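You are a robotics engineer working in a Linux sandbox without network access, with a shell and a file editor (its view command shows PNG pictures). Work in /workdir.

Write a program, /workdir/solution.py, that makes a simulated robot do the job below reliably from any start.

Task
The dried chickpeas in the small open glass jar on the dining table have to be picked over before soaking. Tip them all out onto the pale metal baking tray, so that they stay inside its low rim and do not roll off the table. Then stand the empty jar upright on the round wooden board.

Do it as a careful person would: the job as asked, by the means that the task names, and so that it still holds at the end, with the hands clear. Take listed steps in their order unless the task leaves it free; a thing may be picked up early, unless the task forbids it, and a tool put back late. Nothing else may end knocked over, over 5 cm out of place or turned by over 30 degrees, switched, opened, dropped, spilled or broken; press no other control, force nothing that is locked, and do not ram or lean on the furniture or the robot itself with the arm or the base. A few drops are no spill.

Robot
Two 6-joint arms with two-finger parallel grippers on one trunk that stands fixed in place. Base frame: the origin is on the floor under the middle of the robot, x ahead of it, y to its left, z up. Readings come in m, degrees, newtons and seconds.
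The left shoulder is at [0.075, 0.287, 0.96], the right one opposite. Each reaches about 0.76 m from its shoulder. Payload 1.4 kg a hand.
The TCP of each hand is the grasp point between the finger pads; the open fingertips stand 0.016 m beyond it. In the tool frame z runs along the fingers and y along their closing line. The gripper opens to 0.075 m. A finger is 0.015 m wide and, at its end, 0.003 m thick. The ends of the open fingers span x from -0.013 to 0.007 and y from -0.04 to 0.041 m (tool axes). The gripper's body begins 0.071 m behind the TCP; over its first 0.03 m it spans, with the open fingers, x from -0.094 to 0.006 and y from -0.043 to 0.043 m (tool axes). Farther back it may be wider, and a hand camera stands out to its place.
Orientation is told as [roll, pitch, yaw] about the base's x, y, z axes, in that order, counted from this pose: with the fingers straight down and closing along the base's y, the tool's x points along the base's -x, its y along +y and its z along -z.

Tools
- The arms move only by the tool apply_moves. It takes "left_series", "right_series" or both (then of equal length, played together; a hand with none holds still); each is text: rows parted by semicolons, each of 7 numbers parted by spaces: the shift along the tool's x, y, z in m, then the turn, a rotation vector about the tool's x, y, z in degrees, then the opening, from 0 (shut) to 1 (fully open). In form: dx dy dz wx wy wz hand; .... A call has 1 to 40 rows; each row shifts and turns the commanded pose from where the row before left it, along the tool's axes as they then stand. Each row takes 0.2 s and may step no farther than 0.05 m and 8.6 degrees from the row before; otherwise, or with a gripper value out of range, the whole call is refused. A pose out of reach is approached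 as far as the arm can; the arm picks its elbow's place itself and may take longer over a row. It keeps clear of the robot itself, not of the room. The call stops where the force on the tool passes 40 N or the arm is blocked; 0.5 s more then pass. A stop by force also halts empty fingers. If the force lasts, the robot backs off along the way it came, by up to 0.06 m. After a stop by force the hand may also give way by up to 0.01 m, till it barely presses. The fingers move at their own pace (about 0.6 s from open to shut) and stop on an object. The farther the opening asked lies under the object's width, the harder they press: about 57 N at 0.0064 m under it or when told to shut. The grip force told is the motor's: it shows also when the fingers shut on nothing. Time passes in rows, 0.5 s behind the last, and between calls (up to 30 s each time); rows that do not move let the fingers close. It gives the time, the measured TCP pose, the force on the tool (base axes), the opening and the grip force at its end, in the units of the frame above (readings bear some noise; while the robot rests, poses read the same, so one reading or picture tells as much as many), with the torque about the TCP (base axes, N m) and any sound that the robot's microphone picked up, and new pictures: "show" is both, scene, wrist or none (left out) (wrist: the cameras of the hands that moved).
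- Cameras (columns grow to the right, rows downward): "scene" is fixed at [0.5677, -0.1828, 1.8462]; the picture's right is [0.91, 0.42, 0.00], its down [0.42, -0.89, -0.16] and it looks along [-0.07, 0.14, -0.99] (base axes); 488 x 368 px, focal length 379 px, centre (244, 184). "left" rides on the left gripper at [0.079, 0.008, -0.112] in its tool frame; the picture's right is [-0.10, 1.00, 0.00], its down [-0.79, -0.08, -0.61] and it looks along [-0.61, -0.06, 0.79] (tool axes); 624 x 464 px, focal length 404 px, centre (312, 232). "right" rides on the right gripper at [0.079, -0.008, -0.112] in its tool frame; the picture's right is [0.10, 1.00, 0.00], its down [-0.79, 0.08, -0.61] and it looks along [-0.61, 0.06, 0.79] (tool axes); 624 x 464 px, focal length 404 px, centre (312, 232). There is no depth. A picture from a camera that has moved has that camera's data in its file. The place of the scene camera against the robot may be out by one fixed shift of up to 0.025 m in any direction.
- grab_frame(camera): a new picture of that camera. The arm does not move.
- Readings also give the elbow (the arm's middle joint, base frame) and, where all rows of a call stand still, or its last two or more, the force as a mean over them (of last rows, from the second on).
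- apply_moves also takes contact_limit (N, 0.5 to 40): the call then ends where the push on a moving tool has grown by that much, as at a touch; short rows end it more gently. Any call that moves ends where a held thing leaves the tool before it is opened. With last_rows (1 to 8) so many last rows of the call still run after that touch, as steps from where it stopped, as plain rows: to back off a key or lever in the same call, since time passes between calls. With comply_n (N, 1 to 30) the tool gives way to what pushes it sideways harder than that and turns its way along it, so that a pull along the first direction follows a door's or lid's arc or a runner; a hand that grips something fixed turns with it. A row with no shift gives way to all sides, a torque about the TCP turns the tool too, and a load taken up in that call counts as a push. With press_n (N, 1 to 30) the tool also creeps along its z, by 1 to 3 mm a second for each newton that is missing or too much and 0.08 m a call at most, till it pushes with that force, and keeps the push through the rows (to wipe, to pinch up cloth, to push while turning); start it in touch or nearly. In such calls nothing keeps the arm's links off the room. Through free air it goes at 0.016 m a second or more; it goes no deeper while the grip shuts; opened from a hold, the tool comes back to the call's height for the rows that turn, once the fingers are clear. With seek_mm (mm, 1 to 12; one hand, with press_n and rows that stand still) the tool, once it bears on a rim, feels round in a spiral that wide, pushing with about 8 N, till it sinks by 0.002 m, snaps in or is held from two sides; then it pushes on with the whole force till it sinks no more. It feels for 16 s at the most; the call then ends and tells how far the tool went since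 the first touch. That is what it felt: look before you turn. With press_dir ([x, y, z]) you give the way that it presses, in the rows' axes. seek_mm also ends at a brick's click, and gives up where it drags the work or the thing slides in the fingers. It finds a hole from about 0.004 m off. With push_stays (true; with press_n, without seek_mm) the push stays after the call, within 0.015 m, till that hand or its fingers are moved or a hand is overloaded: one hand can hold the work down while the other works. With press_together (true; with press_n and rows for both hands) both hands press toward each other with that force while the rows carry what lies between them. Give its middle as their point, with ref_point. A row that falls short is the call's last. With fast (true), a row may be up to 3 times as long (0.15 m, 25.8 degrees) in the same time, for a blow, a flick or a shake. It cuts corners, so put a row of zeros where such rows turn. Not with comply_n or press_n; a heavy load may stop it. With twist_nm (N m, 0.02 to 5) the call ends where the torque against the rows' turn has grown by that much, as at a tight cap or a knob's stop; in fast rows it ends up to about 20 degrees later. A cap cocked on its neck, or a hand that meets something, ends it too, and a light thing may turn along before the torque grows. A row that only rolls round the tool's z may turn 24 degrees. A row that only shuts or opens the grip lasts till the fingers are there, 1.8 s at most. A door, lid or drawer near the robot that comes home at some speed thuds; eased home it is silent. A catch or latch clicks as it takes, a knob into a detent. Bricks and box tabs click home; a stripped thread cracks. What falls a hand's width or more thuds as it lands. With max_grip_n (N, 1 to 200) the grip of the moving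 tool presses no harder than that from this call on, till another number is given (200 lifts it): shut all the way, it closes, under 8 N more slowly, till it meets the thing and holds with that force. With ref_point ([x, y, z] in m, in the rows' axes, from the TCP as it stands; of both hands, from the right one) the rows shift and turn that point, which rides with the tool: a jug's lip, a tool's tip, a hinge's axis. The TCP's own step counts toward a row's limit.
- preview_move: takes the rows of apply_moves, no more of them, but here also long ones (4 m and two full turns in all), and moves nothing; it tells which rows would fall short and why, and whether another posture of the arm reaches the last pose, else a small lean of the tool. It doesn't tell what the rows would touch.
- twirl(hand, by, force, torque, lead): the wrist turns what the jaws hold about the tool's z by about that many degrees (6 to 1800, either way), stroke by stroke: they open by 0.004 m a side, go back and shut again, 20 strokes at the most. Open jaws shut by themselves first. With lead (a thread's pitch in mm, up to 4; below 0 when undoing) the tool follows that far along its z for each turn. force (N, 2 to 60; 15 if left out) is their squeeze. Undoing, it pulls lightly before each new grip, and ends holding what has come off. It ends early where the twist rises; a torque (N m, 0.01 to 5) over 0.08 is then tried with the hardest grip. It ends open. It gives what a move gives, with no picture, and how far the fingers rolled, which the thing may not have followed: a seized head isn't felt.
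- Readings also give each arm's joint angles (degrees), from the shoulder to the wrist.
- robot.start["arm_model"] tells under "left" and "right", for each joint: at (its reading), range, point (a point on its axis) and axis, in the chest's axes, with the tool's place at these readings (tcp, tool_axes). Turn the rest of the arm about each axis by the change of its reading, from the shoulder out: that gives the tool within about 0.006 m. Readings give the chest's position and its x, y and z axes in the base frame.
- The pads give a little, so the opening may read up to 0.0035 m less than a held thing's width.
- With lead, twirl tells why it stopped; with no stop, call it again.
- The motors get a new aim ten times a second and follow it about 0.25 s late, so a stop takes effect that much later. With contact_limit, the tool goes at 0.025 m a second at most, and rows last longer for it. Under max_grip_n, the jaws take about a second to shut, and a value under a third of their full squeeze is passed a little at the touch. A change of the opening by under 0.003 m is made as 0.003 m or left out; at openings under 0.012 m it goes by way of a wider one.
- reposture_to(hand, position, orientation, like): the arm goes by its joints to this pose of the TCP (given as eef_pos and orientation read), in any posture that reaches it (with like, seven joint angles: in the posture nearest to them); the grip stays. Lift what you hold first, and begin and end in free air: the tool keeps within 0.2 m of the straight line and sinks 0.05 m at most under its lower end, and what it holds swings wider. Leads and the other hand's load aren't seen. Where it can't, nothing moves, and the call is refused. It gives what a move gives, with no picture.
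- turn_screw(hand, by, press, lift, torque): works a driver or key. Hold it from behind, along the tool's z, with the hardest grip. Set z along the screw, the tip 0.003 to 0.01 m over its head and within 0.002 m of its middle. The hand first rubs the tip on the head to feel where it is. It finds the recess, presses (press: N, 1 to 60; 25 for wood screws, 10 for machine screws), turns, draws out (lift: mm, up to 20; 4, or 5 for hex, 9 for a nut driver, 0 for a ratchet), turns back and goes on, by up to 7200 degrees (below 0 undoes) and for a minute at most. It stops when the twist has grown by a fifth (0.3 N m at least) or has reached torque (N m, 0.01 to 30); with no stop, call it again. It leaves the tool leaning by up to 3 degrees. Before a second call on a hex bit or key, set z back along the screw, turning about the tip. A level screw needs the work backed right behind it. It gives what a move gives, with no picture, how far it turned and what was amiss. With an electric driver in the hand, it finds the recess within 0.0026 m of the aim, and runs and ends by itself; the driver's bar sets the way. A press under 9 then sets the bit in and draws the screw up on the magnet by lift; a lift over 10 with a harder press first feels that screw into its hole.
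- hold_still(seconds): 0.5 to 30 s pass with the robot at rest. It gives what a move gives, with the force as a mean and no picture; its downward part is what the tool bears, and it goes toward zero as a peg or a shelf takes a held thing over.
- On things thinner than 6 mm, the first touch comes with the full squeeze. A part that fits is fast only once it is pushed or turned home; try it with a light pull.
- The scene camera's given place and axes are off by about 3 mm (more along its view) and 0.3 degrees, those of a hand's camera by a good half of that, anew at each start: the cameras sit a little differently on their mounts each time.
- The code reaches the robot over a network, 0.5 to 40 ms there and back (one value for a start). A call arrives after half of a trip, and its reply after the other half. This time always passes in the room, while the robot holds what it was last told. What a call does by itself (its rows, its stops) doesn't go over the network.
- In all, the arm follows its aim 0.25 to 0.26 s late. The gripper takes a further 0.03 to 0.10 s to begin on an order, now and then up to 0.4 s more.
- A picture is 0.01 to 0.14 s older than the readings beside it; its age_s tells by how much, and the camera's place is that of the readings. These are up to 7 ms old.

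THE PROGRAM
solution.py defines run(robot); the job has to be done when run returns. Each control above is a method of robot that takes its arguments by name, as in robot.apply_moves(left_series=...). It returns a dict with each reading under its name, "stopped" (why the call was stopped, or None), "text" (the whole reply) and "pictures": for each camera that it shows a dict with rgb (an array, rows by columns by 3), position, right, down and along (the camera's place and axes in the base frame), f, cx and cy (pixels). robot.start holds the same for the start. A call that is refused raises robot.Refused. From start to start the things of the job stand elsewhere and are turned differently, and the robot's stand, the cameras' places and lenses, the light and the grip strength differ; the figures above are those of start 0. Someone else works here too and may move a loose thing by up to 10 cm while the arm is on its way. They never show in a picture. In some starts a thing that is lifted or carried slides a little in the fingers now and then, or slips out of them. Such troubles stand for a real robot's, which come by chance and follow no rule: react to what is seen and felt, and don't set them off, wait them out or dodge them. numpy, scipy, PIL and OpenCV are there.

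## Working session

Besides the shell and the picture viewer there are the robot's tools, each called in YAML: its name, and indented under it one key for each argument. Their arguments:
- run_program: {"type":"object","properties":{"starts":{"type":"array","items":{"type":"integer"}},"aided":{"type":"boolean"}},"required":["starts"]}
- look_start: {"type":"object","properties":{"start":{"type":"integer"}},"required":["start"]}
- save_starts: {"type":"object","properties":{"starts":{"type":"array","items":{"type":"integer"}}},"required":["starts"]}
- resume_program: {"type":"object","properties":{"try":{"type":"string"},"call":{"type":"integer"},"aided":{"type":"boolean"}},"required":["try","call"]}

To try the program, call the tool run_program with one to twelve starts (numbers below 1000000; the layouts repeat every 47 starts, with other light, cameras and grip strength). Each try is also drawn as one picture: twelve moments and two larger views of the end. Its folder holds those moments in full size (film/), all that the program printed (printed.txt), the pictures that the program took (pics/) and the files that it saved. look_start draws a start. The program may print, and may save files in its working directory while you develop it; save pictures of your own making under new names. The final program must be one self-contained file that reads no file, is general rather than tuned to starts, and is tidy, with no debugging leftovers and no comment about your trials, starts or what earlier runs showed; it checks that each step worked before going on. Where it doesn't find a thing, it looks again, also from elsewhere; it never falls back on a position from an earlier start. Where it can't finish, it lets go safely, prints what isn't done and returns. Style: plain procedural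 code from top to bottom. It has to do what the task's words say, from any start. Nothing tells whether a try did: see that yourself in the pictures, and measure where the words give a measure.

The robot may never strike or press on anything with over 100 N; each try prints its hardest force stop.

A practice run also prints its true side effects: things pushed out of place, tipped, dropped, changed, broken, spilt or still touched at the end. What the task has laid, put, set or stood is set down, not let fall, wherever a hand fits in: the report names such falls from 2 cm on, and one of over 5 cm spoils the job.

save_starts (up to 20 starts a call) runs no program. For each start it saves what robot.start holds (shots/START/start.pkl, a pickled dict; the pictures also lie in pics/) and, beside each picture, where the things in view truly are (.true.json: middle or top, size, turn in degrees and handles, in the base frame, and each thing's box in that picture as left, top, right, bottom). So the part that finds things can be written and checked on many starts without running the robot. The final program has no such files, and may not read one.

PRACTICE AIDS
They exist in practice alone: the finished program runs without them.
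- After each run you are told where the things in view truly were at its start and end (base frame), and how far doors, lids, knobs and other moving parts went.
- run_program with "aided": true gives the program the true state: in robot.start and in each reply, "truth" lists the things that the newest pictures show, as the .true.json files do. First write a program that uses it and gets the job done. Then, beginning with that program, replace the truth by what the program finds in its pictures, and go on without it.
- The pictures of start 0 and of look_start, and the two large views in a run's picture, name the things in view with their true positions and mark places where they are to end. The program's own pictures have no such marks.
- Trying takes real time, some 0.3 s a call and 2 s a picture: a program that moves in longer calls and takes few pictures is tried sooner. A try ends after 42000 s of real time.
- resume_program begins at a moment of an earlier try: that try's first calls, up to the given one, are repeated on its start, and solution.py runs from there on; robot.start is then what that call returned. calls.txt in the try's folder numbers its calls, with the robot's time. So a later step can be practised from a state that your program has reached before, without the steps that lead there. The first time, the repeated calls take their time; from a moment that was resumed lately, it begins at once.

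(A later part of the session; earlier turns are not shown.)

View /workdir/pics/v033.png

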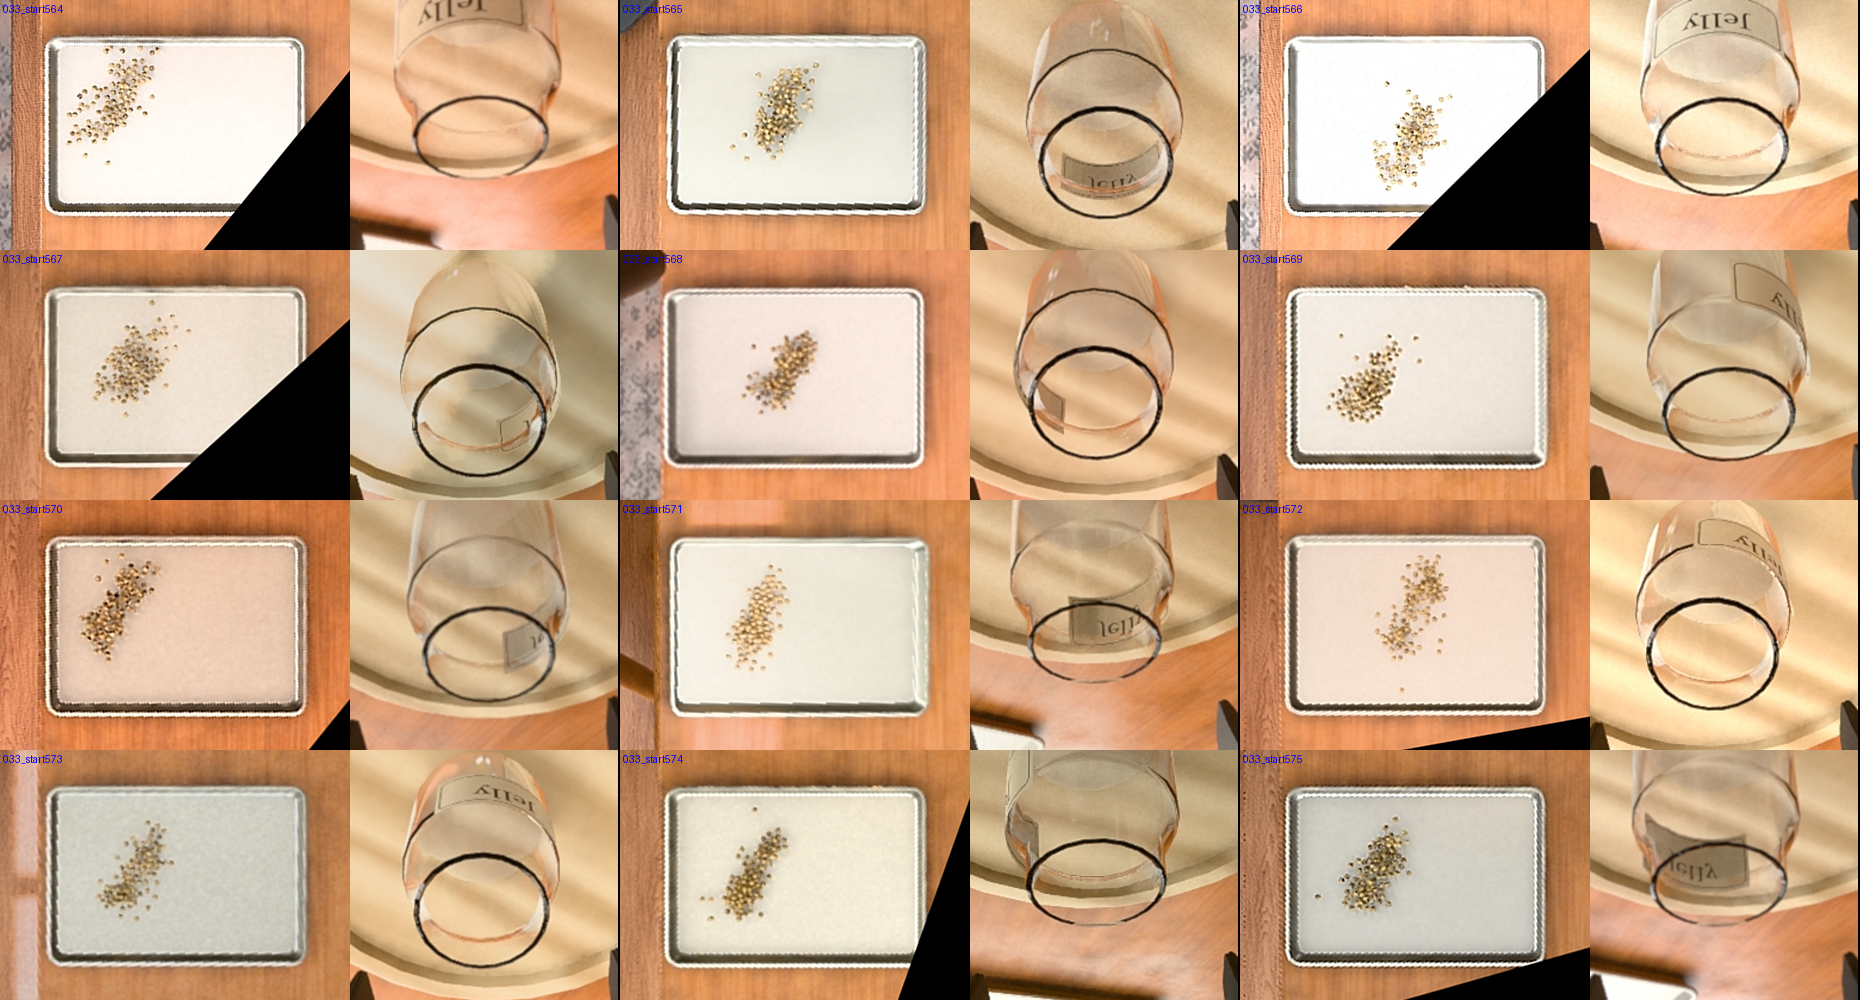

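```bash
cd /workdir; grep -v "tray \[\|board \[\|carry \|   ring\|sight " runs/033_start572/trace.txt | cut -c1-190 | grep -v "grab_frame" | sed -n 20,220p; cat dev/stats.py
```

```text
[20]  t 28.7 right x2 at [ 0.4718 -0.0965  0.9248] w 0.0000 gf 40 F [0.1, -0.7, -2.7]
[21]  t 29.8 right x1 at [ 0.4721 -0.0965  0.9256] w 0.0745 gf 0 F [0.8, 1.8, -1.0]
[22]  t 30.8 right x2 at [ 0.4717 -0.0972  0.9506] w 0.0745 gf 0 F [0.6, 0.5, -2.8]
[23]  t 39.3 right x40 at [ 0.1885 -0.4881  1.0993] w 0.0745 gf 0 F [0.7, -2.5, 3.9]
[24]  t 40.5 right x3 at [ 0.1618 -0.4754  1.1128] w 0.0745 gf 0 F [0.4, -1.5, 2.3]
    pea guesses [array([ 0.396, -0.082])]
    changed guesses [(array([ 0.3937, -0.0849]), array([0., 0., 1.])), (array([ 0.3967, -0.0849]), array([-0.9659, -0.2588,  0.    ]))]
    guess [ 0.3937 -0.0849] [0. 0. 1.]
 == PICK right 152.0 [ 0.3937 -0.0849]
[26]  t 48.8 right x30 at [ 0.3958 -0.0903  0.9313] w 0.0745 gf 0 F [0.2, 2.2, 0.4]
[28]  t 51.0 right x6 at [ 0.4046 -0.0952  0.8777] w 0.0745 gf 0 F [-0.7, 1.3, 1.7]
[30]  t 51.9 right x1 at [ 0.4057 -0.0977  0.8754] w 0.0745 gf 0 F [-1.3, -3.4, 2.0]
[32]  t 53.6 right x5 at [ 0.4041 -0.1001  0.843 ] w 0.0745 gf 0 F [-2.6, -2.9, 1.6]
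[34]  t 55.4 right x4 at [ 0.4049 -0.0991  0.8431] w 0.0612 gf 26 F [-2.1, -0.6, 1.9]
[35]  t 56.2 right x1 at [ 0.4054 -0.099   0.8432] w 0.0610 gf 25 F [-1.8, 1.1, 2.2]
[36]  t 57.3 right x2 at [ 0.4069 -0.0982  0.8483] w 0.0555 gf 53 F [-1.8, -0.7, 3.7]
[37]  t 58.0 right x1 at [ 0.4069 -0.0984  0.8482] w 0.0555 gf 53 F [-2.3, -0.6, 4.2]
[38]  t 59.5 right x5 at [ 0.4039 -0.1011  0.873 ] w 0.0545 gf 47 F [0.4, 1.0, -5.0]
[39]  t 60.3 right x1 at [ 0.407  -0.0982  0.8859] w 0.0545 gf 47 F [-0.9, 0.6, -4.5]
   HELD mouth [-2.1 -0.6 -1.5] depth -1.3 pitch 155 tilt 2 true-read None
   spot [ 0.656 -0.134] 2.5 152.5 True
[41]  t 64.2 right x12 at [ 0.6171 -0.1479  0.8931] w 0.0545 gf 47 F [-9.0, -8.1, -0.3]
   HELD mouth [-1.6 -0.1 -1.2] depth -1.0 pitch 155 tilt 3 true-read None
[44]  t 65.8 right x4 at [ 0.6175 -0.1494  0.8783] w 0.0545 gf 47 F [6.4, 6.0, -3.5]
[45]  t 67.2 right x4 at [ 0.6202 -0.1518  0.8871] w 0.0545 gf 47 F [1.3, 1.1, -2.4]
[46]  t 68.5 right x4 at [ 0.6148 -0.1579  0.8832] w 0.0545 gf 46 F [4.9, 4.7, -3.3]
[47]  t 69.9 right x4 at [ 0.6199 -0.1593  0.8747] w 0.0545 gf 46 F [-2.7, -0.6, -1.1]
[48]  t 71.3 right x4 at [ 0.6365 -0.1468  0.8676] w 0.0545 gf 46 F [4.2, 3.1, -1.5]
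[49]  t 72.8 right x4 at [ 0.6518 -0.1322  0.8376] w 0.0545 gf 47 F [-16.0, -5.9, -2.0]
   swings [-4.6302  4.6302] margin 0.125
[50]  t 74.7 right x7 at [ 0.6723 -0.1707  0.8278] w 0.0545 gf 47 F [5.4, 1.5, -1.0]
[51]  t 76.6 right x7 at [ 0.6505 -0.0689  0.8211] w 0.0545 gf 46 F [-4.2, -1.6, -0.7]
[52]  t 78.6 right x7 at [ 0.6868 -0.1573  0.8158] w 0.0535 gf 53 F [10.0, 1.0, -2.6]
[53]  t 80.5 right x7 at [ 0.6504 -0.0605  0.7977] w 0.0530 gf 50 F [-4.2, -1.0, -2.9]
[54]  t 82.6 right x7 at [ 0.6823 -0.1563  0.8106] w 0.0530 gf 51 F [1.0, 0.4, -3.0]
[55]  t 84.5 right x7 at [ 0.6515 -0.0617  0.835 ] w 0.0530 gf 50 F [9.4, 2.0, -3.6]
[56]  t 86.5 right x7 at [ 0.6783 -0.1575  0.8551] w 0.0530 gf 51 F [4.1, 0.6, -1.5]
[57]  t 88.4 right x7 at [ 0.6483 -0.0637  0.8871] w 0.0530 gf 51 F [2.8, -0.1, -0.4]
[58]  t 90.3 right x7 at [ 0.6662 -0.1586  0.8912] w 0.0530 gf 50 F [-16.0, 0.5, 0.9]
[59]  t 91.7 right x4 at [ 0.6665 -0.1598  0.8915] w 0.0530 gf 49 F [-8.4, 0.9, 0.2]
   HELD mouth [-1.9 -0.  -1.6] depth -0.8 pitch 148 tilt 146 true-read None
    PEAS False
[61]  t 99.7 right x36 at [ 0.6205 -0.1455  0.8935] w 0.0530 gf 49 F [-10.4, -9.3, 0.4]
   HELD mouth [-2.   0.1 -2. ] depth -0.5 pitch 146 tilt 7 true-read None
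[63]  t 102.4 right x10 at [ 0.4008 -0.0523  0.8752] w 0.0530 gf 50 F [2.9, 7.0, -4.4]
 == SET [ 0.4   -0.054  0.755]
   HELD mouth [-2.4 -0.1 -2. ] depth -0.8 pitch 145 tilt 3 true-read None
[65]  t 103.3 right x1 at [ 0.4008 -0.0534  0.8759] w 0.0530 gf 49 F [0.3, -0.2, -2.7]
[66]  t 104.4 right x3 at [ 0.4018 -0.0523  0.8702] w 0.0530 gf 49 F [-0.9, -0.3, 0.4]
[67]  t 105.4 right x2 at [ 0.4014 -0.0533  0.8643] w 0.0530 gf 49 F [-1.1, 1.1, -0.1]
[68]  t 106.3 right x2 at [ 0.4017 -0.0535  0.8572] w 0.0530 gf 50 F [1.3, 1.9, -0.7]
[69]  t 107.2 right x2 at [ 0.4014 -0.0537  0.853 ] w 0.0530 gf 50 F [-2.1, -3.7, 1.6]
[70]  t 108.2 right x2 at [ 0.402  -0.053   0.8532] w 0.0530 gf 49 F [-2.7, -4.2, 3.2]
[71]  t 109.1 right x2 at [ 0.403  -0.0521  0.8532] w 0.0530 gf 49 F [-2.3, -3.0, 4.0]
[72]  t 109.9 right x1 at [ 0.403  -0.0523  0.8537] w 0.0530 gf 49 F [-1.8, 0.6, 2.6]
[73]  t 111.6 right x5 at [ 0.4039 -0.0525  0.8528] w 0.0750 gf 0 F [-0.7, -1.3, 1.5]
[74]  t 113.4 right x6 at [ 0.4019 -0.057   0.9312] w 0.0750 gf 0 F [-0.4, 2.0, -2.9]
[76]  t 114.3 right x1 at [ 0.4023 -0.0557  0.9456] w 0.0750 gf 0 F [0.7, -0.4, -1.7]
[77]  t 122.9 right x40 at [ 0.202  -0.4846  1.0956] w 0.0750 gf 0 F [-0.5, 0.4, -0.8]
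[78]  t 124.0 right x3 at [ 0.1596 -0.4764  1.1119] w 0.0750 gf 0 F [2.6, -0.3, 3.5]
 == PICK left 70.0 [ 0.4093 -0.0553]
[80]  t 128.4 left x17 at [ 0.3849 -0.0351  0.9325] w 0.0750 gf 0 F [-1.1, 2.4, -0.8]
[82]  t 130.5 left x6 at [ 0.4018 -0.0573  0.8819] w 0.0750 gf 0 F [0.0, -0.1, 2.3]
[84]  t 132.1 left x4 at [ 0.4072 -0.064   0.8447] w 0.0750 gf 0 F [-5.0, 6.1, -0.6]
[86]  t 133.0 left x1 at [ 0.4098 -0.0663  0.8465] w 0.0750 gf 0 F [-4.6, 4.1, -0.4]
[88]  t 134.5 left x4 at [ 0.4103 -0.0664  0.8465] w 0.0583 gf 1 F [-4.5, 3.7, 0.4]
[89]  t 135.2 left x1 at [ 0.4103 -0.0666  0.8462] w 0.0583 gf 1 F [0.9, -0.4, 3.6]
[90]  t 136.6 left x2 at [ 0.4106 -0.0676  0.8495] w 0.0535 gf 53 F [-4.8, 3.6, 3.7]
[91]  t 137.3 left x1 at [ 0.4111 -0.0672  0.8497] w 0.0535 gf 52 F [-1.4, 0.8, 3.6]
[92]  t 138.8 left x4 at [ 0.4091 -0.0655  0.8789] w 0.0535 gf 53 F [-8.3, 9.6, -3.8]
[93]  t 139.6 left x1 at [ 0.412  -0.0675  0.8824] w 0.0540 gf 0 F [4.7, -4.9, -0.3]
   HELD mouth [ 1.1  0.  -1. ] depth 0.6 pitch 70 tilt 3 true-read None
[95]  t 141.3 left x13 at [ 0.4136 -0.0657  0.885 ] w 0.0000 gf 37 F [-1.2, 0.5, 0.0] STOPPED stopped in row 1 (left hand): the held thing left the tool; the commanded pose is now the measur
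Taking the job up again: the left arm was stopped: stopped in row 1 (left hand): the held thing left the tool; the commanded pose is now the measured one
[96]  t 142.1 left x1 at [ 0.4131 -0.0653  0.8914] w 0.0000 gf 38 F [-3.9, 3.5, -1.8]
[97]  t 143.4 left x1 at [ 0.4138 -0.0653  0.8936] w 0.0747 gf 0 F [0.4, -0.5, 0.6]
[98]  t 144.4 left x2 at [ 0.4138 -0.0651  0.9095] w 0.0747 gf 0 F [-1.6, 1.7, -2.6]
[99]  t 147.9 left x15 at [0.2572 0.334  1.1075] w 0.0747 gf 0 F [0.0, 0.1, -2.6]
    changed guesses [(array([ 0.4816, -0.0667]), array([ 0.9914, -0.1305,  0.    ])), (array([ 0.4786, -0.0667]), array([0., 0., 1.]))]
    guess [ 0.4816 -0.0667] [ 0.9914 -0.1305  0.    ]
    lying grip 1.6 ('right', -20.0)
 == PICK right -20.0 [ 0.4816 -0.0667]
[101]  t 155.5 right x25 at [ 0.3908 -0.0609  0.8944] w 0.0750 gf 0 F [-6.1, -4.7, -1.3]
    lying 0.54 [ 0.4913 -0.0815  0.7812] heading -10 rise -2
    lying 0.43 [ 0.4859 -0.0796  0.778 ] heading 176 rise 9
[103]  t 160.1 right x11 at [ 0.4798 -0.0809  0.848 ] w 0.0750 gf 0 F [-8.1, -5.1, -0.6]
    lying 0.46 [ 0.4885 -0.0801  0.7854] heading -10 rise -2
[105]  t 162.2 right x3 at [ 0.4816 -0.0788  0.8247] w 0.0750 gf 0 F [0.4, 1.4, 2.2]
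    lying 0.49 [ 0.4874 -0.079   0.7844] heading -10 rise -3
[107]  t 163.9 right x1 at [ 0.4784 -0.0788  0.8164] w 0.0750 gf 0 F [-7.5, -3.9, 1.6]
    lying 0.56 [ 0.4864 -0.0796  0.7836] heading -10 rise -3
[109]  t 166.2 right x4 at [ 0.4774 -0.0781  0.7864] w 0.0750 gf 0 F [-3.4, -0.6, 0.9]
[110]  t 167.0 right x1 at [ 0.476  -0.0776  0.7806] w 0.0750 gf 0 F [-2.3, -1.3, 0.7]
[111]  t 168.3 right x4 at [ 0.4767 -0.0772  0.7807] w 0.0707 gf 52 F [-3.5, -0.9, 2.0]
[112]  t 169.1 right x1 at [ 0.4756 -0.0757  0.7811] w 0.0707 gf 53 F [6.7, 0.9, 2.9]
[113]  t 170.0 right x2 at [ 0.4755 -0.0758  0.7809] w 0.0707 gf 52 F [5.8, 1.6, 1.5]
[114]  t 170.8 right x1 at [ 0.4755 -0.0758  0.7809] w 0.0707 gf 53 F [5.4, 1.8, 2.7]
[115]  t 172.1 right x4 at [ 0.468  -0.0805  0.8006] w 0.0715 gf 54 F [-2.4, -1.5, -4.8]
[116]  t 172.9 right x1 at [ 0.4737 -0.0758  0.8182] w 0.0715 gf 54 F [1.1, 0.0, -3.8]
   HELD mouth [-53.    0.   15.3] depth 55.0 pitch -20 tilt 94 true-read None
    lying grip 8.0 ('right', 150.0)
[118]  t 178.2 right x20 at [ 0.3984 -0.063   0.828 ] w 0.0707 gf 52 F [5.0, 1.1, -4.8]
[119]  t 179.4 right x3 at [ 0.4018 -0.0613  0.816 ] w 0.0707 gf 51 F [-0.3, 0.5, 0.3]
[120]  t 180.3 right x2 at [ 0.4013 -0.0617  0.8095] w 0.0707 gf 51 F [0.2, -0.3, 0.8]
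[121]  t 181.2 right x2 at [ 0.4012 -0.062   0.8046] w 0.0707 gf 52 F [0.0, -0.1, 1.7]
[122]  t 182.2 right x2 at [ 0.4011 -0.0618  0.8043] w 0.0707 gf 51 F [0.3, -0.9, 5.5]
[123]  t 183.1 right x2 at [ 0.4012 -0.0619  0.8038] w 0.0707 gf 51 F [-2.4, -2.3, 8.4]
[124]  t 183.9 right x1 at [ 0.401  -0.0617  0.8041] w 0.0707 gf 51 F [-1.0, -0.7, 4.6]
[125]  t 185.8 right x5 at [ 0.4017 -0.0618  0.8047] w 0.0750 gf 0 F [1.4, 1.4, 0.8]
[126]  t 187.6 right x6 at [ 0.4038 -0.0276  0.8709] w 0.0750 gf 0 F [-0.7, -1.4, -3.2]
[127]  t 188.7 right x3 at [ 0.4029 -0.0282  0.913 ] w 0.0750 gf 0 F [-2.5, -3.1, -3.5]
[128]  t 193.5 right x21 at [ 0.1607 -0.4773  1.1105] w 0.0750 gf 0 F [1.8, 1.2, -2.1]
    lying grip 8.0 ('left', 150.0)
 == PICK left 150.0 [ 0.4   -0.054]
[130]  t 197.9 left x17 at [0.4288 0.0487 0.8854] w 0.0747 gf 0 F [-9.0, 3.9, -0.8]
    lying 0.64 [ 0.406  -0.0626  0.7946] heading 77 rise -2
    lying 0.40 [ 0.4002 -0.0896  0.7941] heading -103 rise 1
[132]  t 201.9 left x8 at [ 0.4129 -0.0218  0.8618] w 0.0747 gf 0 F [-4.4, 3.2, -0.2]
    lying 0.63 [ 0.4047 -0.0629  0.7946] heading 78 rise -3
[134]  t 204.3 left x4 at [ 0.4171 -0.025   0.8336] w 0.0747 gf 0 F [1.4, -1.3, 1.9]
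    lying 0.62 [ 0.4061 -0.0634  0.7926] heading 78 rise -3
[136]  t 206.2 left x1 at [ 0.4143 -0.0247  0.8214] w 0.0747 gf 0 F [-6.7, 4.4, 2.1]
    lying 0.61 [ 0.4047 -0.0637  0.7918] heading 77 rise -3
[138]  t 208.6 left x4 at [ 0.4137 -0.0261  0.7924] w 0.0747 gf 0 F [0.4, -0.1, 2.3]
[139]  t 209.3 left x1 at [ 0.4129 -0.025   0.7871] w 0.0747 gf 0 F [-0.7, 0.5, 0.8]
[140]  t 211.1 left x4 at [ 0.4148 -0.0248  0.7876] w 0.0635 gf 54 F [-1.1, 0.3, 3.9]
[141]  t 211.9 left x1 at [ 0.4134 -0.0266  0.7876] w 0.0635 gf 54 F [-3.5, 4.4, 2.9]
[142]  t 212.8 left x2 at [ 0.4134 -0.0266  0.7876] w 0.0635 gf 53 F [-3.0, 4.3, 2.5]
[143]  t 213.6 left x1 at [ 0.4134 -0.0267  0.7877] w 0.0635 gf 54 F [-3.3, 3.5, 3.0]
[144]  t 215.9 left x5 at [ 0.4136 -0.0261  0.7882] w 0.0745 gf 0 F [1.2, -0.4, 0.1]
[145]  t 217.7 left x6 at [ 0.4102 -0.028   0.8605] w 0.0745 gf 0 F [-1.6, 0.7, -2.3]
Taking the job up again: the fingers missed the jar's neck
[146]  t 219.0 left x4 at [ 0.4125 -0.0283  0.9123] w 0.0745 gf 0 F [0.7, 0.1, -2.7]
[147]  t 224.4 left x24 at [0.2586 0.3345 1.1075] w 0.0745 gf 0 F [-0.4, -0.7, -2.7]
    changed guesses [(array([ 0.405 , -0.0426]), array([0.2588, 0.9659, 0.    ])), (array([ 0.393 , -0.0516]), array([0., 0., 1.]))]
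    guess [ 0.405  -0.0426] [0.2588 0.9659 0.    ]
    lying grip 7.2 ('left', 20.0)
 == PICK left 20.0 [ 0.405  -0.0426]
[149]  t 230.6 left x19 at [ 0.4085 -0.0377  0.9334] w 0.0745 gf 0 F [-7.0, 4.4, -2.3]
    lying 0.52 [ 0.4071 -0.0614  0.7962] heading 78 rise -4
    lying 0.42 [ 0.4059 -0.0636  0.7862] heading -102 rise 8
[151]  t 234.6 left x8 at [ 0.4144 -0.0251  0.863 ] w 0.0745 gf 0 F [-2.7, 0.7, 1.7]
    lying 0.52 [ 0.4095 -0.0563  0.7916] heading 79 rise -4
[153]  t 237.0 left x4 at [ 0.4186 -0.0183  0.8263] w 0.0745 gf 0 F [0.0, -0.1, 3.4]
    lying 0.38 [ 0.4097 -0.0554  0.7896] heading 78 rise -4
[155]  t 238.7 left x1 at [ 0.419  -0.0171  0.8191] w 0.0745 gf 0 F [-0.2, -1.0, 1.2]
    lying 0.35 [ 0.4093 -0.055   0.7899] heading 78 rise -4
[157]  t 241.0 left x3 at [ 0.4162 -0.0161  0.7897] w 0.0745 gf 0 F [-0.7, -0.3, 1.8]
[158]  t 241.7 left x1 at [ 0.4164 -0.0165  0.7831] w 0.0745 gf 0 F [0.0, -0.1, 2.1]
[159]  t 243.4 left x4 at [ 0.416  -0.016   0.7811] w 0.0585 gf 0 F [-0.8, 0.3, -0.1]
[160]  t 244.2 left x1 at [ 0.4152 -0.0206  0.7821] w 0.0585 gf 0 F [-5.7, 4.2, 1.0]
[161]  t 245.7 left x2 at [ 0.4153 -0.0207  0.7823] w 0.0537 gf 53 F [-2.7, 2.7, 2.4]
[162]  t 246.5 left x1 at [ 0.4154 -0.0208  0.7823] w 0.0537 gf 54 F [-1.0, 3.3, 0.9]
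[163]  t 247.8 left x4 at [ 0.4072 -0.0143  0.7993] w 0.0537 gf 53 F [5.4, -2.1, -5.4]
[164]  t 248.6 left x1 at [ 0.4158 -0.0191  0.8214] w 0.0537 gf 54 F [1.8, -0.5, -5.3]
   HELD mouth [-3.5  0.  -5.3] depth 5.0 pitch 20 tilt 94 true-read None
[166]  t 254.8 left x28 at [ 0.4029 -0.0582  0.8858] w 0.0537 gf 54 F [1.2, -1.2, 0.7]
 == SET [ 0.4   -0.054  0.755]
   HELD mouth [-3.5  0.  -5.3] depth 5.0 pitch 20 tilt 4 true-read None
[168]  t 255.6 left x1 at [ 0.4028 -0.0582  0.8858] w 0.0537 gf 53 F [2.0, -0.7, -0.1]
[169]  t 256.8 left x3 at [ 0.4024 -0.0561  0.8602] w 0.0537 gf 54 F [-1.9, 1.6, 0.8]
[170]  t 257.7 left x2 at [ 0.4015 -0.0564  0.8543] w 0.0537 gf 53 F [2.4, -2.1, -0.7]
[171]  t 258.6 left x2 at [ 0.402  -0.0568  0.8493] w 0.0537 gf 54 F [0.6, -1.1, 2.3]
[172]  t 259.6 left x2 at [ 0.4039 -0.0589  0.849 ] w 0.0537 gf 53 F [0.7, 1.0, 2.2]
[173]  t 260.5 left x2 at [ 0.4055 -0.0603  0.848 ] w 0.0537 gf 53 F [-3.3, 3.7, 5.0]
[174]  t 261.3 left x1 at [ 0.4054 -0.0608  0.8492] w 0.0537 gf 54 F [1.2, -0.7, -3.2]
[175]  t 263.2 left x5 at [ 0.406  -0.0599  0.8488] w 0.0747 gf 0 F [1.2, 0.1, -0.9]
[176]  t 265.0 left x6 at [ 0.364  -0.0179  0.9141] w 0.0747 gf 0 F [3.9, -3.7, -2.0]
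[178]  t 266.3 left x3 at [ 0.3614 -0.0146  0.9407] w 0.0747 gf 0 F [2.1, -2.0, -4.2]
[179]  t 269.6 left x14 at [0.259  0.3341 1.1074] w 0.0747 gf 0 F [1.1, -2.1, -1.9]
 == PICK left 60.0 [ 0.4393 -0.1088]
[181]  t 274.2 left x18 at [ 0.4169 -0.0809  0.9313] w 0.0747 gf 0 F [1.6, -1.4, -0.2]
Taking the job up again: the jar is not where it was expected
[183]  t 279.0 left x19 at [0.2596 0.3367 1.1081] w 0.0747 gf 0 F [-0.5, -2.1, -2.0]
    changed guesses [(array([ 0.3933, -0.0288]), array([0., 0., 1.])), (array([ 0.4053, -0.0408]), array([ 0.7934, -0.6088,  0.    ]))]
    guess [ 0.3933 -0.0288] [0. 0. 1.]
 == PICK left 80.0 [ 0.3933 -0.0288]
[185]  t 285.2 left x19 at [ 0.3844 -0.0176  0.9396] w 0.0747 gf 0 F [-2.3, 3.3, -0.4]
[187]  t 287.6 left x7 at [ 0.3954 -0.044   0.882 ] w 0.0747 gf 0 F [-3.0, 3.4, 0.5]
[189]  t 288.5 left x1 at [ 0.397  -0.0487  0.8804] w 0.0747 gf 0 F [4.4, -2.5, 1.6]
[191]  t 290.1 left x4 at [ 0.3981 -0.0524  0.8512] w 0.0747 gf 0 F [-4.7, 4.6, 0.3]
[193]  t 291.0 left x1 at [ 0.3982 -0.0533  0.8478] w 0.0747 gf 0 F [-1.3, 1.0, 1.4]
[195]  t 292.9 left x4 at [ 0.3982 -0.0526  0.8449] w 0.0602 gf 17 F [-0.3, 1.3, 1.7]
[196]  t 293.6 left x1 at [ 0.3983 -0.0527  0.8446] w 0.0600 gf 17 F [3.4, -4.0, 5.2]
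[197]  t 294.8 left x2 at [ 0.3999 -0.0547  0.8492] w 0.0548 gf 53 F [0.6, -1.4, 4.2]
[198]  t 295.5 left x1 at [ 0.3999 -0.0547  0.8492] w 0.0548 gf 54 F [1.0, -0.3, 4.6]
[199]  t 296.8 left x4 at [ 0.3991 -0.0535  0.8792] w 0.0548 gf 53 F [-5.4, 5.2, -2.4]
[200]  t 297.6 left x1 at [ 0.4009 -0.0557  0.888 ] w 0.0548 gf 53 F [-8.2, 8.9, -2.4]
   HELD mouth [ 1.5 -0.7  3.1] depth -3.3 pitch 80 tilt 2 true-read None
[202]  t 300.9 left x13 at [0.4366 0.2051 0.8966] w 0.0548 gf 53 F [6.0, -1.8, -0.1]
 == SET [0.4345 0.2073 0.771 ]
   HELD mouth [ 2.3 -0.2  2. ] depth -2.4 pitch 79 tilt 3 true-read None
[205]  t 301.8 left x1 at [0.4364 0.2047 0.8963] w 0.0548 gf 54 F [-2.9, 0.7, -2.4]
[206]  t 302.9 left x3 at [0.4369 0.2058 0.8813] w 0.0548 gf 53 F [6.1, -0.8, -0.6]
[207]  t 303.9 left x2 at [0.4372 0.2054 0.878 ] w 0.0548 gf 53 F [2.3, -1.1, -0.7]
[208]  t 304.8 left x2 at [0.4375 0.2055 0.8743] w 0.0548 gf 53 F [-1.7, -0.2, -0.7]
[209]  t 305.7 left x2 at [0.4376 0.2057 0.8705] w 0.0548 gf 54 F [1.0, -0.5, 0.2]
[210]  t 306.7 left x2 at [0.438  0.2058 0.867 ] w 0.0548 gf 53 F [0.4, -1.5, -0.7]
[211]  t 307.6 left x2 at [0.4385 0.2054 0.8624] w 0.0548 gf 53 F [-0.2, -0.6, 1.8]
[212]  t 308.6 left x2 at [0.4386 0.2055 0.862 ] w 0.0548 gf 54 F [1.0, -0.5, 5.6]
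[213]  t 309.5 left x2 at [0.4388 0.2055 0.8619] w 0.0548 gf 53 F [2.4, -1.1, 8.1]
import sys,re,collections
runs=sys.argv[1:]
picks=collections.Counter(); fails=collections.defaultdict(collections.Counter)
for r in runs:
    L=open(r+'/trace.txt').read().split('\n'); cur=None; tl=None; held=[]; out=[]
    for i,l in enumerate(L):
        m=re.match(r' == PICK (\w+) ([\d.]+)',l)
        if m: cur=(m[1],m[2]); picks[cur]+=1; tl=None; held=[]
        m=re.match(r'\[\d+\]  t ([\d.]+) (\w+) x(\d+) at \[(.*?)\] w ([\d.]+) gf (\d+)',l)
        if m:
            t=float(m[1])
            if int(m[6])>30 and tl is None and float(m[5])>.04: tl=t
            if 'left the tool' in l and float(m[5])<.01 and tl is not None:
                out.append('SLIP %s%s +%.1fs at %s'%(cur[0][0],cur[1],t-tl,m[4])); tl=None
        m=re.search(r'HELD .*depth (\S+) pitch (\d+) tilt (\d+)',l)
        if m:
            held.append((m[1],int(m[2]),int(m[3])))
            if int(m[3])>100 and len(held)>1 and held[-2][2]<60: out.append('pour d%s p%d->%d tilt %d'%(held[-2][0],held[-2][1],held[-1][1],held[-1][2]))
        if 'PEAS True' in l: out.append('PEAS')
        if l.startswith('Taking') and cur and 'stopped' not in l: fails[cur][l[25:60]]+=1
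    print(r.split('start')[-1],' | '.join(out))
for k in sorted(picks): print(k,picks[k],dict(fails[k]))
```

run_program:
  starts: [576,577,578,579,580,581,582,583,584,585,586,587]

```text
start 576: the program ran to its end; ended at 126 s after 95 calls; force stops 0; side effects: none; picture: runs/034_start576/film.png
truly, at the start (base frame, m): jelly jar middle [0.514, 0.03, 0.8], turned -41.0 degrees; baking tray middle [0.672, -0.078, 0.764], turned 45.0 degrees; round serving board middle [0.438, 0.269, 0.763], turned 45.0 degrees
truly, at the end (base frame, m): jelly jar middle [0.457, 0.264, 0.816], turned -9.0 degrees; baking tray middle [0.672, -0.078, 0.764], turned 45.0 degrees; round serving board middle [0.438, 0.269, 0.763], turned 45.0 degrees; wicker flower vase middle [0.436, 0.654, 0.919], turned 45.0 degrees
truly, parts that move: near table leaf slides from 0 (shut) to 300 (open) mm: 0 at the start, 0 to 0 on the way, 0 at the end
Done: the chickpeas lie on the tray and the empty jar stands on the board.

start 577: the program ran to its end; ended at 127 s after 96 calls; force stops 0; side effects: spilled 45 ml or g; something was spilt; picture: runs/034_start577/film.png
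truly, at the start (base frame, m): jelly jar middle [0.389, 0.133, 0.8], turned -86.0 degrees; baking tray middle [0.57, -0.23, 0.764], turned 0.0 degrees; round serving board middle [0.65, 0.18, 0.763], turned 0.0 degrees
truly, at the end (base frame, m): jelly jar middle [0.626, 0.204, 0.816], turned -58.0 degrees; baking tray middle [0.57, -0.23, 0.764], turned 0.0 degrees; round serving board middle [0.65, 0.18, 0.763], turned 0.0 degrees
truly, parts that move: far table leaf slides from 0 (shut) to 300 (open) mm: 0 at the start, 0 to 0 on the way, 0 at the end; near table leaf slides from 0 (shut) to 300 (open) mm: 0 at the start, 0 to 0 on the way, 0 at the end
Taking the job up again: the jar stands elsewhere
Done: the chickpeas lie on the tray and the empty jar stands on the board.

start 578: the program ran to its end; ended at 186 s after 131 calls; force stops 0; side effects: none; picture: runs/034_start578/film.png
truly, at the start (base frame, m): jelly jar middle [0.573, -0.041, 0.8], turned 65.0 degrees; baking tray middle [0.742, -0.149, 0.764], turned 45.0 degrees; round serving board middle [0.509, 0.198, 0.763], turned 45.0 degrees; far table leaf middle [0.414, 0.399, 0.72], slid to 0.0 (shut 0.0, open 0.3)
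truly, at the end (base frame, m): jelly jar middle [0.503, 0.18, 0.816], turned 91.0 degrees; baking tray middle [0.742, -0.149, 0.764], turned 45.0 degrees; round serving board middle [0.509, 0.198, 0.763], turned 45.0 degrees; wicker flower vase middle [0.506, 0.583, 0.919], turned 45.0 degrees
truly, parts that move: far table leaf slides from 0 (shut) to 300 (open) mm: 0 at the start, 0 to 0 on the way, 0 at the end; near table leaf slides from 0 (shut) to 300 (open) mm: 0 at the start, 0 to 0 on the way, 0 at the end
Taking the job up again: a pose is out of the right arm's reach
Done: the chickpeas lie on the tray and the empty jar stands on the board.

start 579: the program ran to its end; ended at 125 s after 93 calls; force stops 0; side effects: none; picture: runs/034_start579/film.png
truly, at the start (base frame, m): jelly jar middle [0.424, -0.068, 0.8], turned 156.0 degrees; baking tray middle [0.707, -0.113, 0.764], turned 45.0 degrees; round serving board middle [0.474, 0.233, 0.763], turned 45.0 degrees; far table leaf middle [0.378, 0.435, 0.72], slid to 0.0 (shut 0.0, open 0.3)
truly, at the end (base frame, m): jelly jar middle [0.492, 0.24, 0.816], turned -164.0 degrees; baking tray middle [0.707, -0.113, 0.764], turned 45.0 degrees; round serving board middle [0.474, 0.233, 0.763], turned 45.0 degrees; wicker flower vase middle [0.471, 0.618, 0.919], turned 45.0 degrees
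truly, parts that move: far table leaf slides from 0 (shut) to 300 (open) mm: 0 at the start, 0 to 0 on the way, 0 at the end
Done: the chickpeas lie on the tray and the empty jar stands on the board.

start 580: the program ran to its end; ended at 123 s after 97 calls; force stops 0; side effects: none; picture: runs/034_start580/film.png
truly, at the start (base frame, m): jelly jar middle [0.385, 0.061, 0.8], turned -72.0 degrees; baking tray middle [0.742, -0.078, 0.764], turned 45.0 degrees; round serving board middle [0.509, 0.269, 0.763], turned 45.0 degrees; far table leaf middle [0.414, 0.47, 0.72], slid to 0.0 (shut 0.0, open 0.3)
truly, at the end (base frame, m): jelly jar middle [0.516, 0.257, 0.816], turned -42.0 degrees; baking tray middle [0.742, -0.078, 0.764], turned 45.0 degrees; round serving board middle [0.509, 0.269, 0.763], turned 45.0 degrees; wicker flower vase middle [0.506, 0.653, 0.919], turned 45.0 degrees
truly, parts that move: far table leaf slides from 0 (shut) to 300 (open) mm: 0 at the start, 0 to 0 on the way, 0 at the end
Done: the chickpeas lie on the tray and the empty jar stands on the board.

start 581: the program ran to its end; ended at 208 s after 156 calls; force stops 0; side effects: none; picture: runs/034_start581/film.png
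truly, at the start (base frame, m): jelly jar middle [0.419, -0.02, 0.8], turned -122.0 degrees; baking tray middle [0.742, -0.149, 0.764], turned 45.0 degrees; round serving board middle [0.509, 0.198, 0.763], turned 45.0 degrees; far table leaf middle [0.414, 0.399, 0.72], slid to 0.0 (shut 0.0, open 0.3)
truly, at the end (base frame, m): jelly jar middle [0.497, 0.188, 0.816], turned -86.0 degrees; baking tray middle [0.742, -0.148, 0.764], turned 45.0 degrees; round serving board middle [0.509, 0.198, 0.763], turned 45.0 degrees; wicker flower vase middle [0.506, 0.583, 0.919], turned 45.0 degrees
truly, parts that move: far table leaf slides from 0 (shut) to 300 (open) mm: 0 at the start, 0 to 0 on the way, 0 at the end
Taking the job up again: the right arm was stopped: stopped in row 4 (right hand): the held thing left the too
Taking the job up again: the left arm was stopped: stopped in row 4 (left hand): the held thing left the tool;
Taking the job up again: the left arm was stopped: stopped in row 4 (left hand): the held thing left the tool;
Taking the job up again: a pose is out of the left arm's reach
Done: the chickpeas lie on the tray and the empty jar stands on the board.

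start 582: the program ran to its end; ended at 186 s after 141 calls; force stops 0; side effects: none; picture: runs/034_start582/film.png
truly, at the start (base frame, m): jelly jar middle [0.554, 0.089, 0.8], turned -146.0 degrees; baking tray middle [0.707, -0.043, 0.764], turned 45.0 degrees; round serving board middle [0.474, 0.304, 0.763], turned 45.0 degrees
truly, at the end (base frame, m): jelly jar middle [0.476, 0.316, 0.816], turned -138.0 degrees; baking tray middle [0.707, -0.043, 0.764], turned 45.0 degrees; round serving board middle [0.474, 0.304, 0.763], turned 45.0 degrees; wicker flower vase middle [0.471, 0.689, 0.919], turned 45.0 degrees
truly, parts that move: far table leaf slides from 0 (shut) to 300 (open) mm: 0 at the start, 0 to 0 on the way, 0 at the end; near table leaf slides from 0 (shut) to 300 (open) mm: 0 at the start, 0 to 0 on the way, 0 at the end
Taking the job up again: the left arm was stopped: stopped in row 1 (left hand): the held thing left the tool;
Done: the chickpeas lie on the tray and the empty jar stands on the board.

start 583: the program ran to its end; ended at 117 s after 89 calls; force stops 0; side effects: none; picture: runs/034_start583/film.png
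truly, at the start (base frame, m): jelly jar middle [0.357, 0.08, 0.8], turned 175.0 degrees; baking tray middle [0.707, -0.042, 0.764], turned 45.0 degrees; round serving board middle [0.474, 0.304, 0.763], turned 45.0 degrees
truly, at the end (base frame, m): jelly jar middle [0.489, 0.295, 0.816], turned -167.0 degrees; baking tray middle [0.707, -0.042, 0.764], turned 45.0 degrees; round serving board middle [0.474, 0.304, 0.763], turned 45.0 degrees; wicker flower vase middle [0.471, 0.689, 0.919], turned 45.0 degrees
Done: the chickpeas lie on the tray and the empty jar stands on the board.

start 584: the program ran to its end; ended at 201 s after 155 calls; force stops 0; side effects: none; picture: runs/034_start584/film.png
truly, at the start (base frame, m): jelly jar middle [0.229, -0.196, 0.8], turned -144.0 degrees; baking tray middle [0.37, -0.58, 0.764], turned 0.0 degrees; round serving board middle [0.45, -0.17, 0.763], turned 0.0 degrees
truly, at the end (base frame, m): jelly jar middle [0.462, -0.185, 0.816], turned -122.0 degrees; baking tray middle [0.37, -0.58, 0.764], turned 0.0 degrees; round serving board middle [0.45, -0.17, 0.763], turned 0.0 degrees
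Taking the job up again: the right arm was stopped: stopped in row 7 (right hand): the held thing left the too
Taking the job up again: the right arm was stopped: stopped in row 4 (right hand): the held thing left the too
Done: the chickpeas lie on the tray and the empty jar stands on the board.

start 585: the program ran to its end; ended at 117 s after 92 calls; force stops 0; side effects: none; picture: runs/034_start585/film.png
truly, at the start (base frame, m): jelly jar middle [0.356, 0.076, 0.8], turned 156.0 degrees; baking tray middle [0.707, -0.042, 0.764], turned 45.0 degrees; round serving board middle [0.474, 0.304, 0.763], turned 45.0 degrees
truly, at the end (base frame, m): jelly jar middle [0.498, 0.294, 0.816], turned -171.0 degrees; baking tray middle [0.707, -0.042, 0.764], turned 45.0 degrees; round serving board middle [0.474, 0.304, 0.763], turned 45.0 degrees; wicker flower vase middle [0.471, 0.689, 0.919], turned 45.0 degrees
Done: the chickpeas lie on the tray and the empty jar stands on the board.

start 586: the program ran to its end; ended at 123 s after 89 calls; force stops 0; side effects: none; picture: runs/034_start586/film.png
truly, at the start (base frame, m): jelly jar middle [0.464, -0.085, 0.8], turned 45.0 degrees; baking tray middle [0.742, -0.148, 0.764], turned 45.0 degrees; round serving board middle [0.509, 0.198, 0.763], turned 45.0 degrees
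truly, at the end (base frame, m): jelly jar middle [0.498, 0.205, 0.816], turned 76.0 degrees; baking tray middle [0.742, -0.148, 0.764], turned 45.0 degrees; round serving board middle [0.509, 0.198, 0.763], turned 45.0 degrees; wicker flower vase middle [0.506, 0.583, 0.919], turned 45.0 degrees
Done: the chickpeas lie on the tray and the empty jar stands on the board.

start 587: the program ran to its end; ended at 122 s after 90 calls; force stops 0; side effects: none; picture: runs/034_start587/film.png
truly, at the start (base frame, m): jelly jar middle [0.455, -0.093, 0.8], turned 175.0 degrees; baking tray middle [0.742, -0.149, 0.764], turned 45.0 degrees; round serving board middle [0.509, 0.198, 0.763], turned 45.0 degrees
truly, at the end (base frame, m): jelly jar middle [0.514, 0.212, 0.816], turned -152.0 degrees; baking tray middle [0.742, -0.149, 0.764], turned 45.0 degrees; round serving board middle [0.509, 0.198, 0.763], turned 45.0 degrees; wicker flower vase middle [0.506, 0.583, 0.919], turned 45.0 degrees
truly, parts that move: far table leaf slides from 0 (shut) to 300 (open) mm: 0 at the start, 0 to 0 on the way, 0 at the end
Done: the chickpeas lie on the tray and the empty jar stands on the board.
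```

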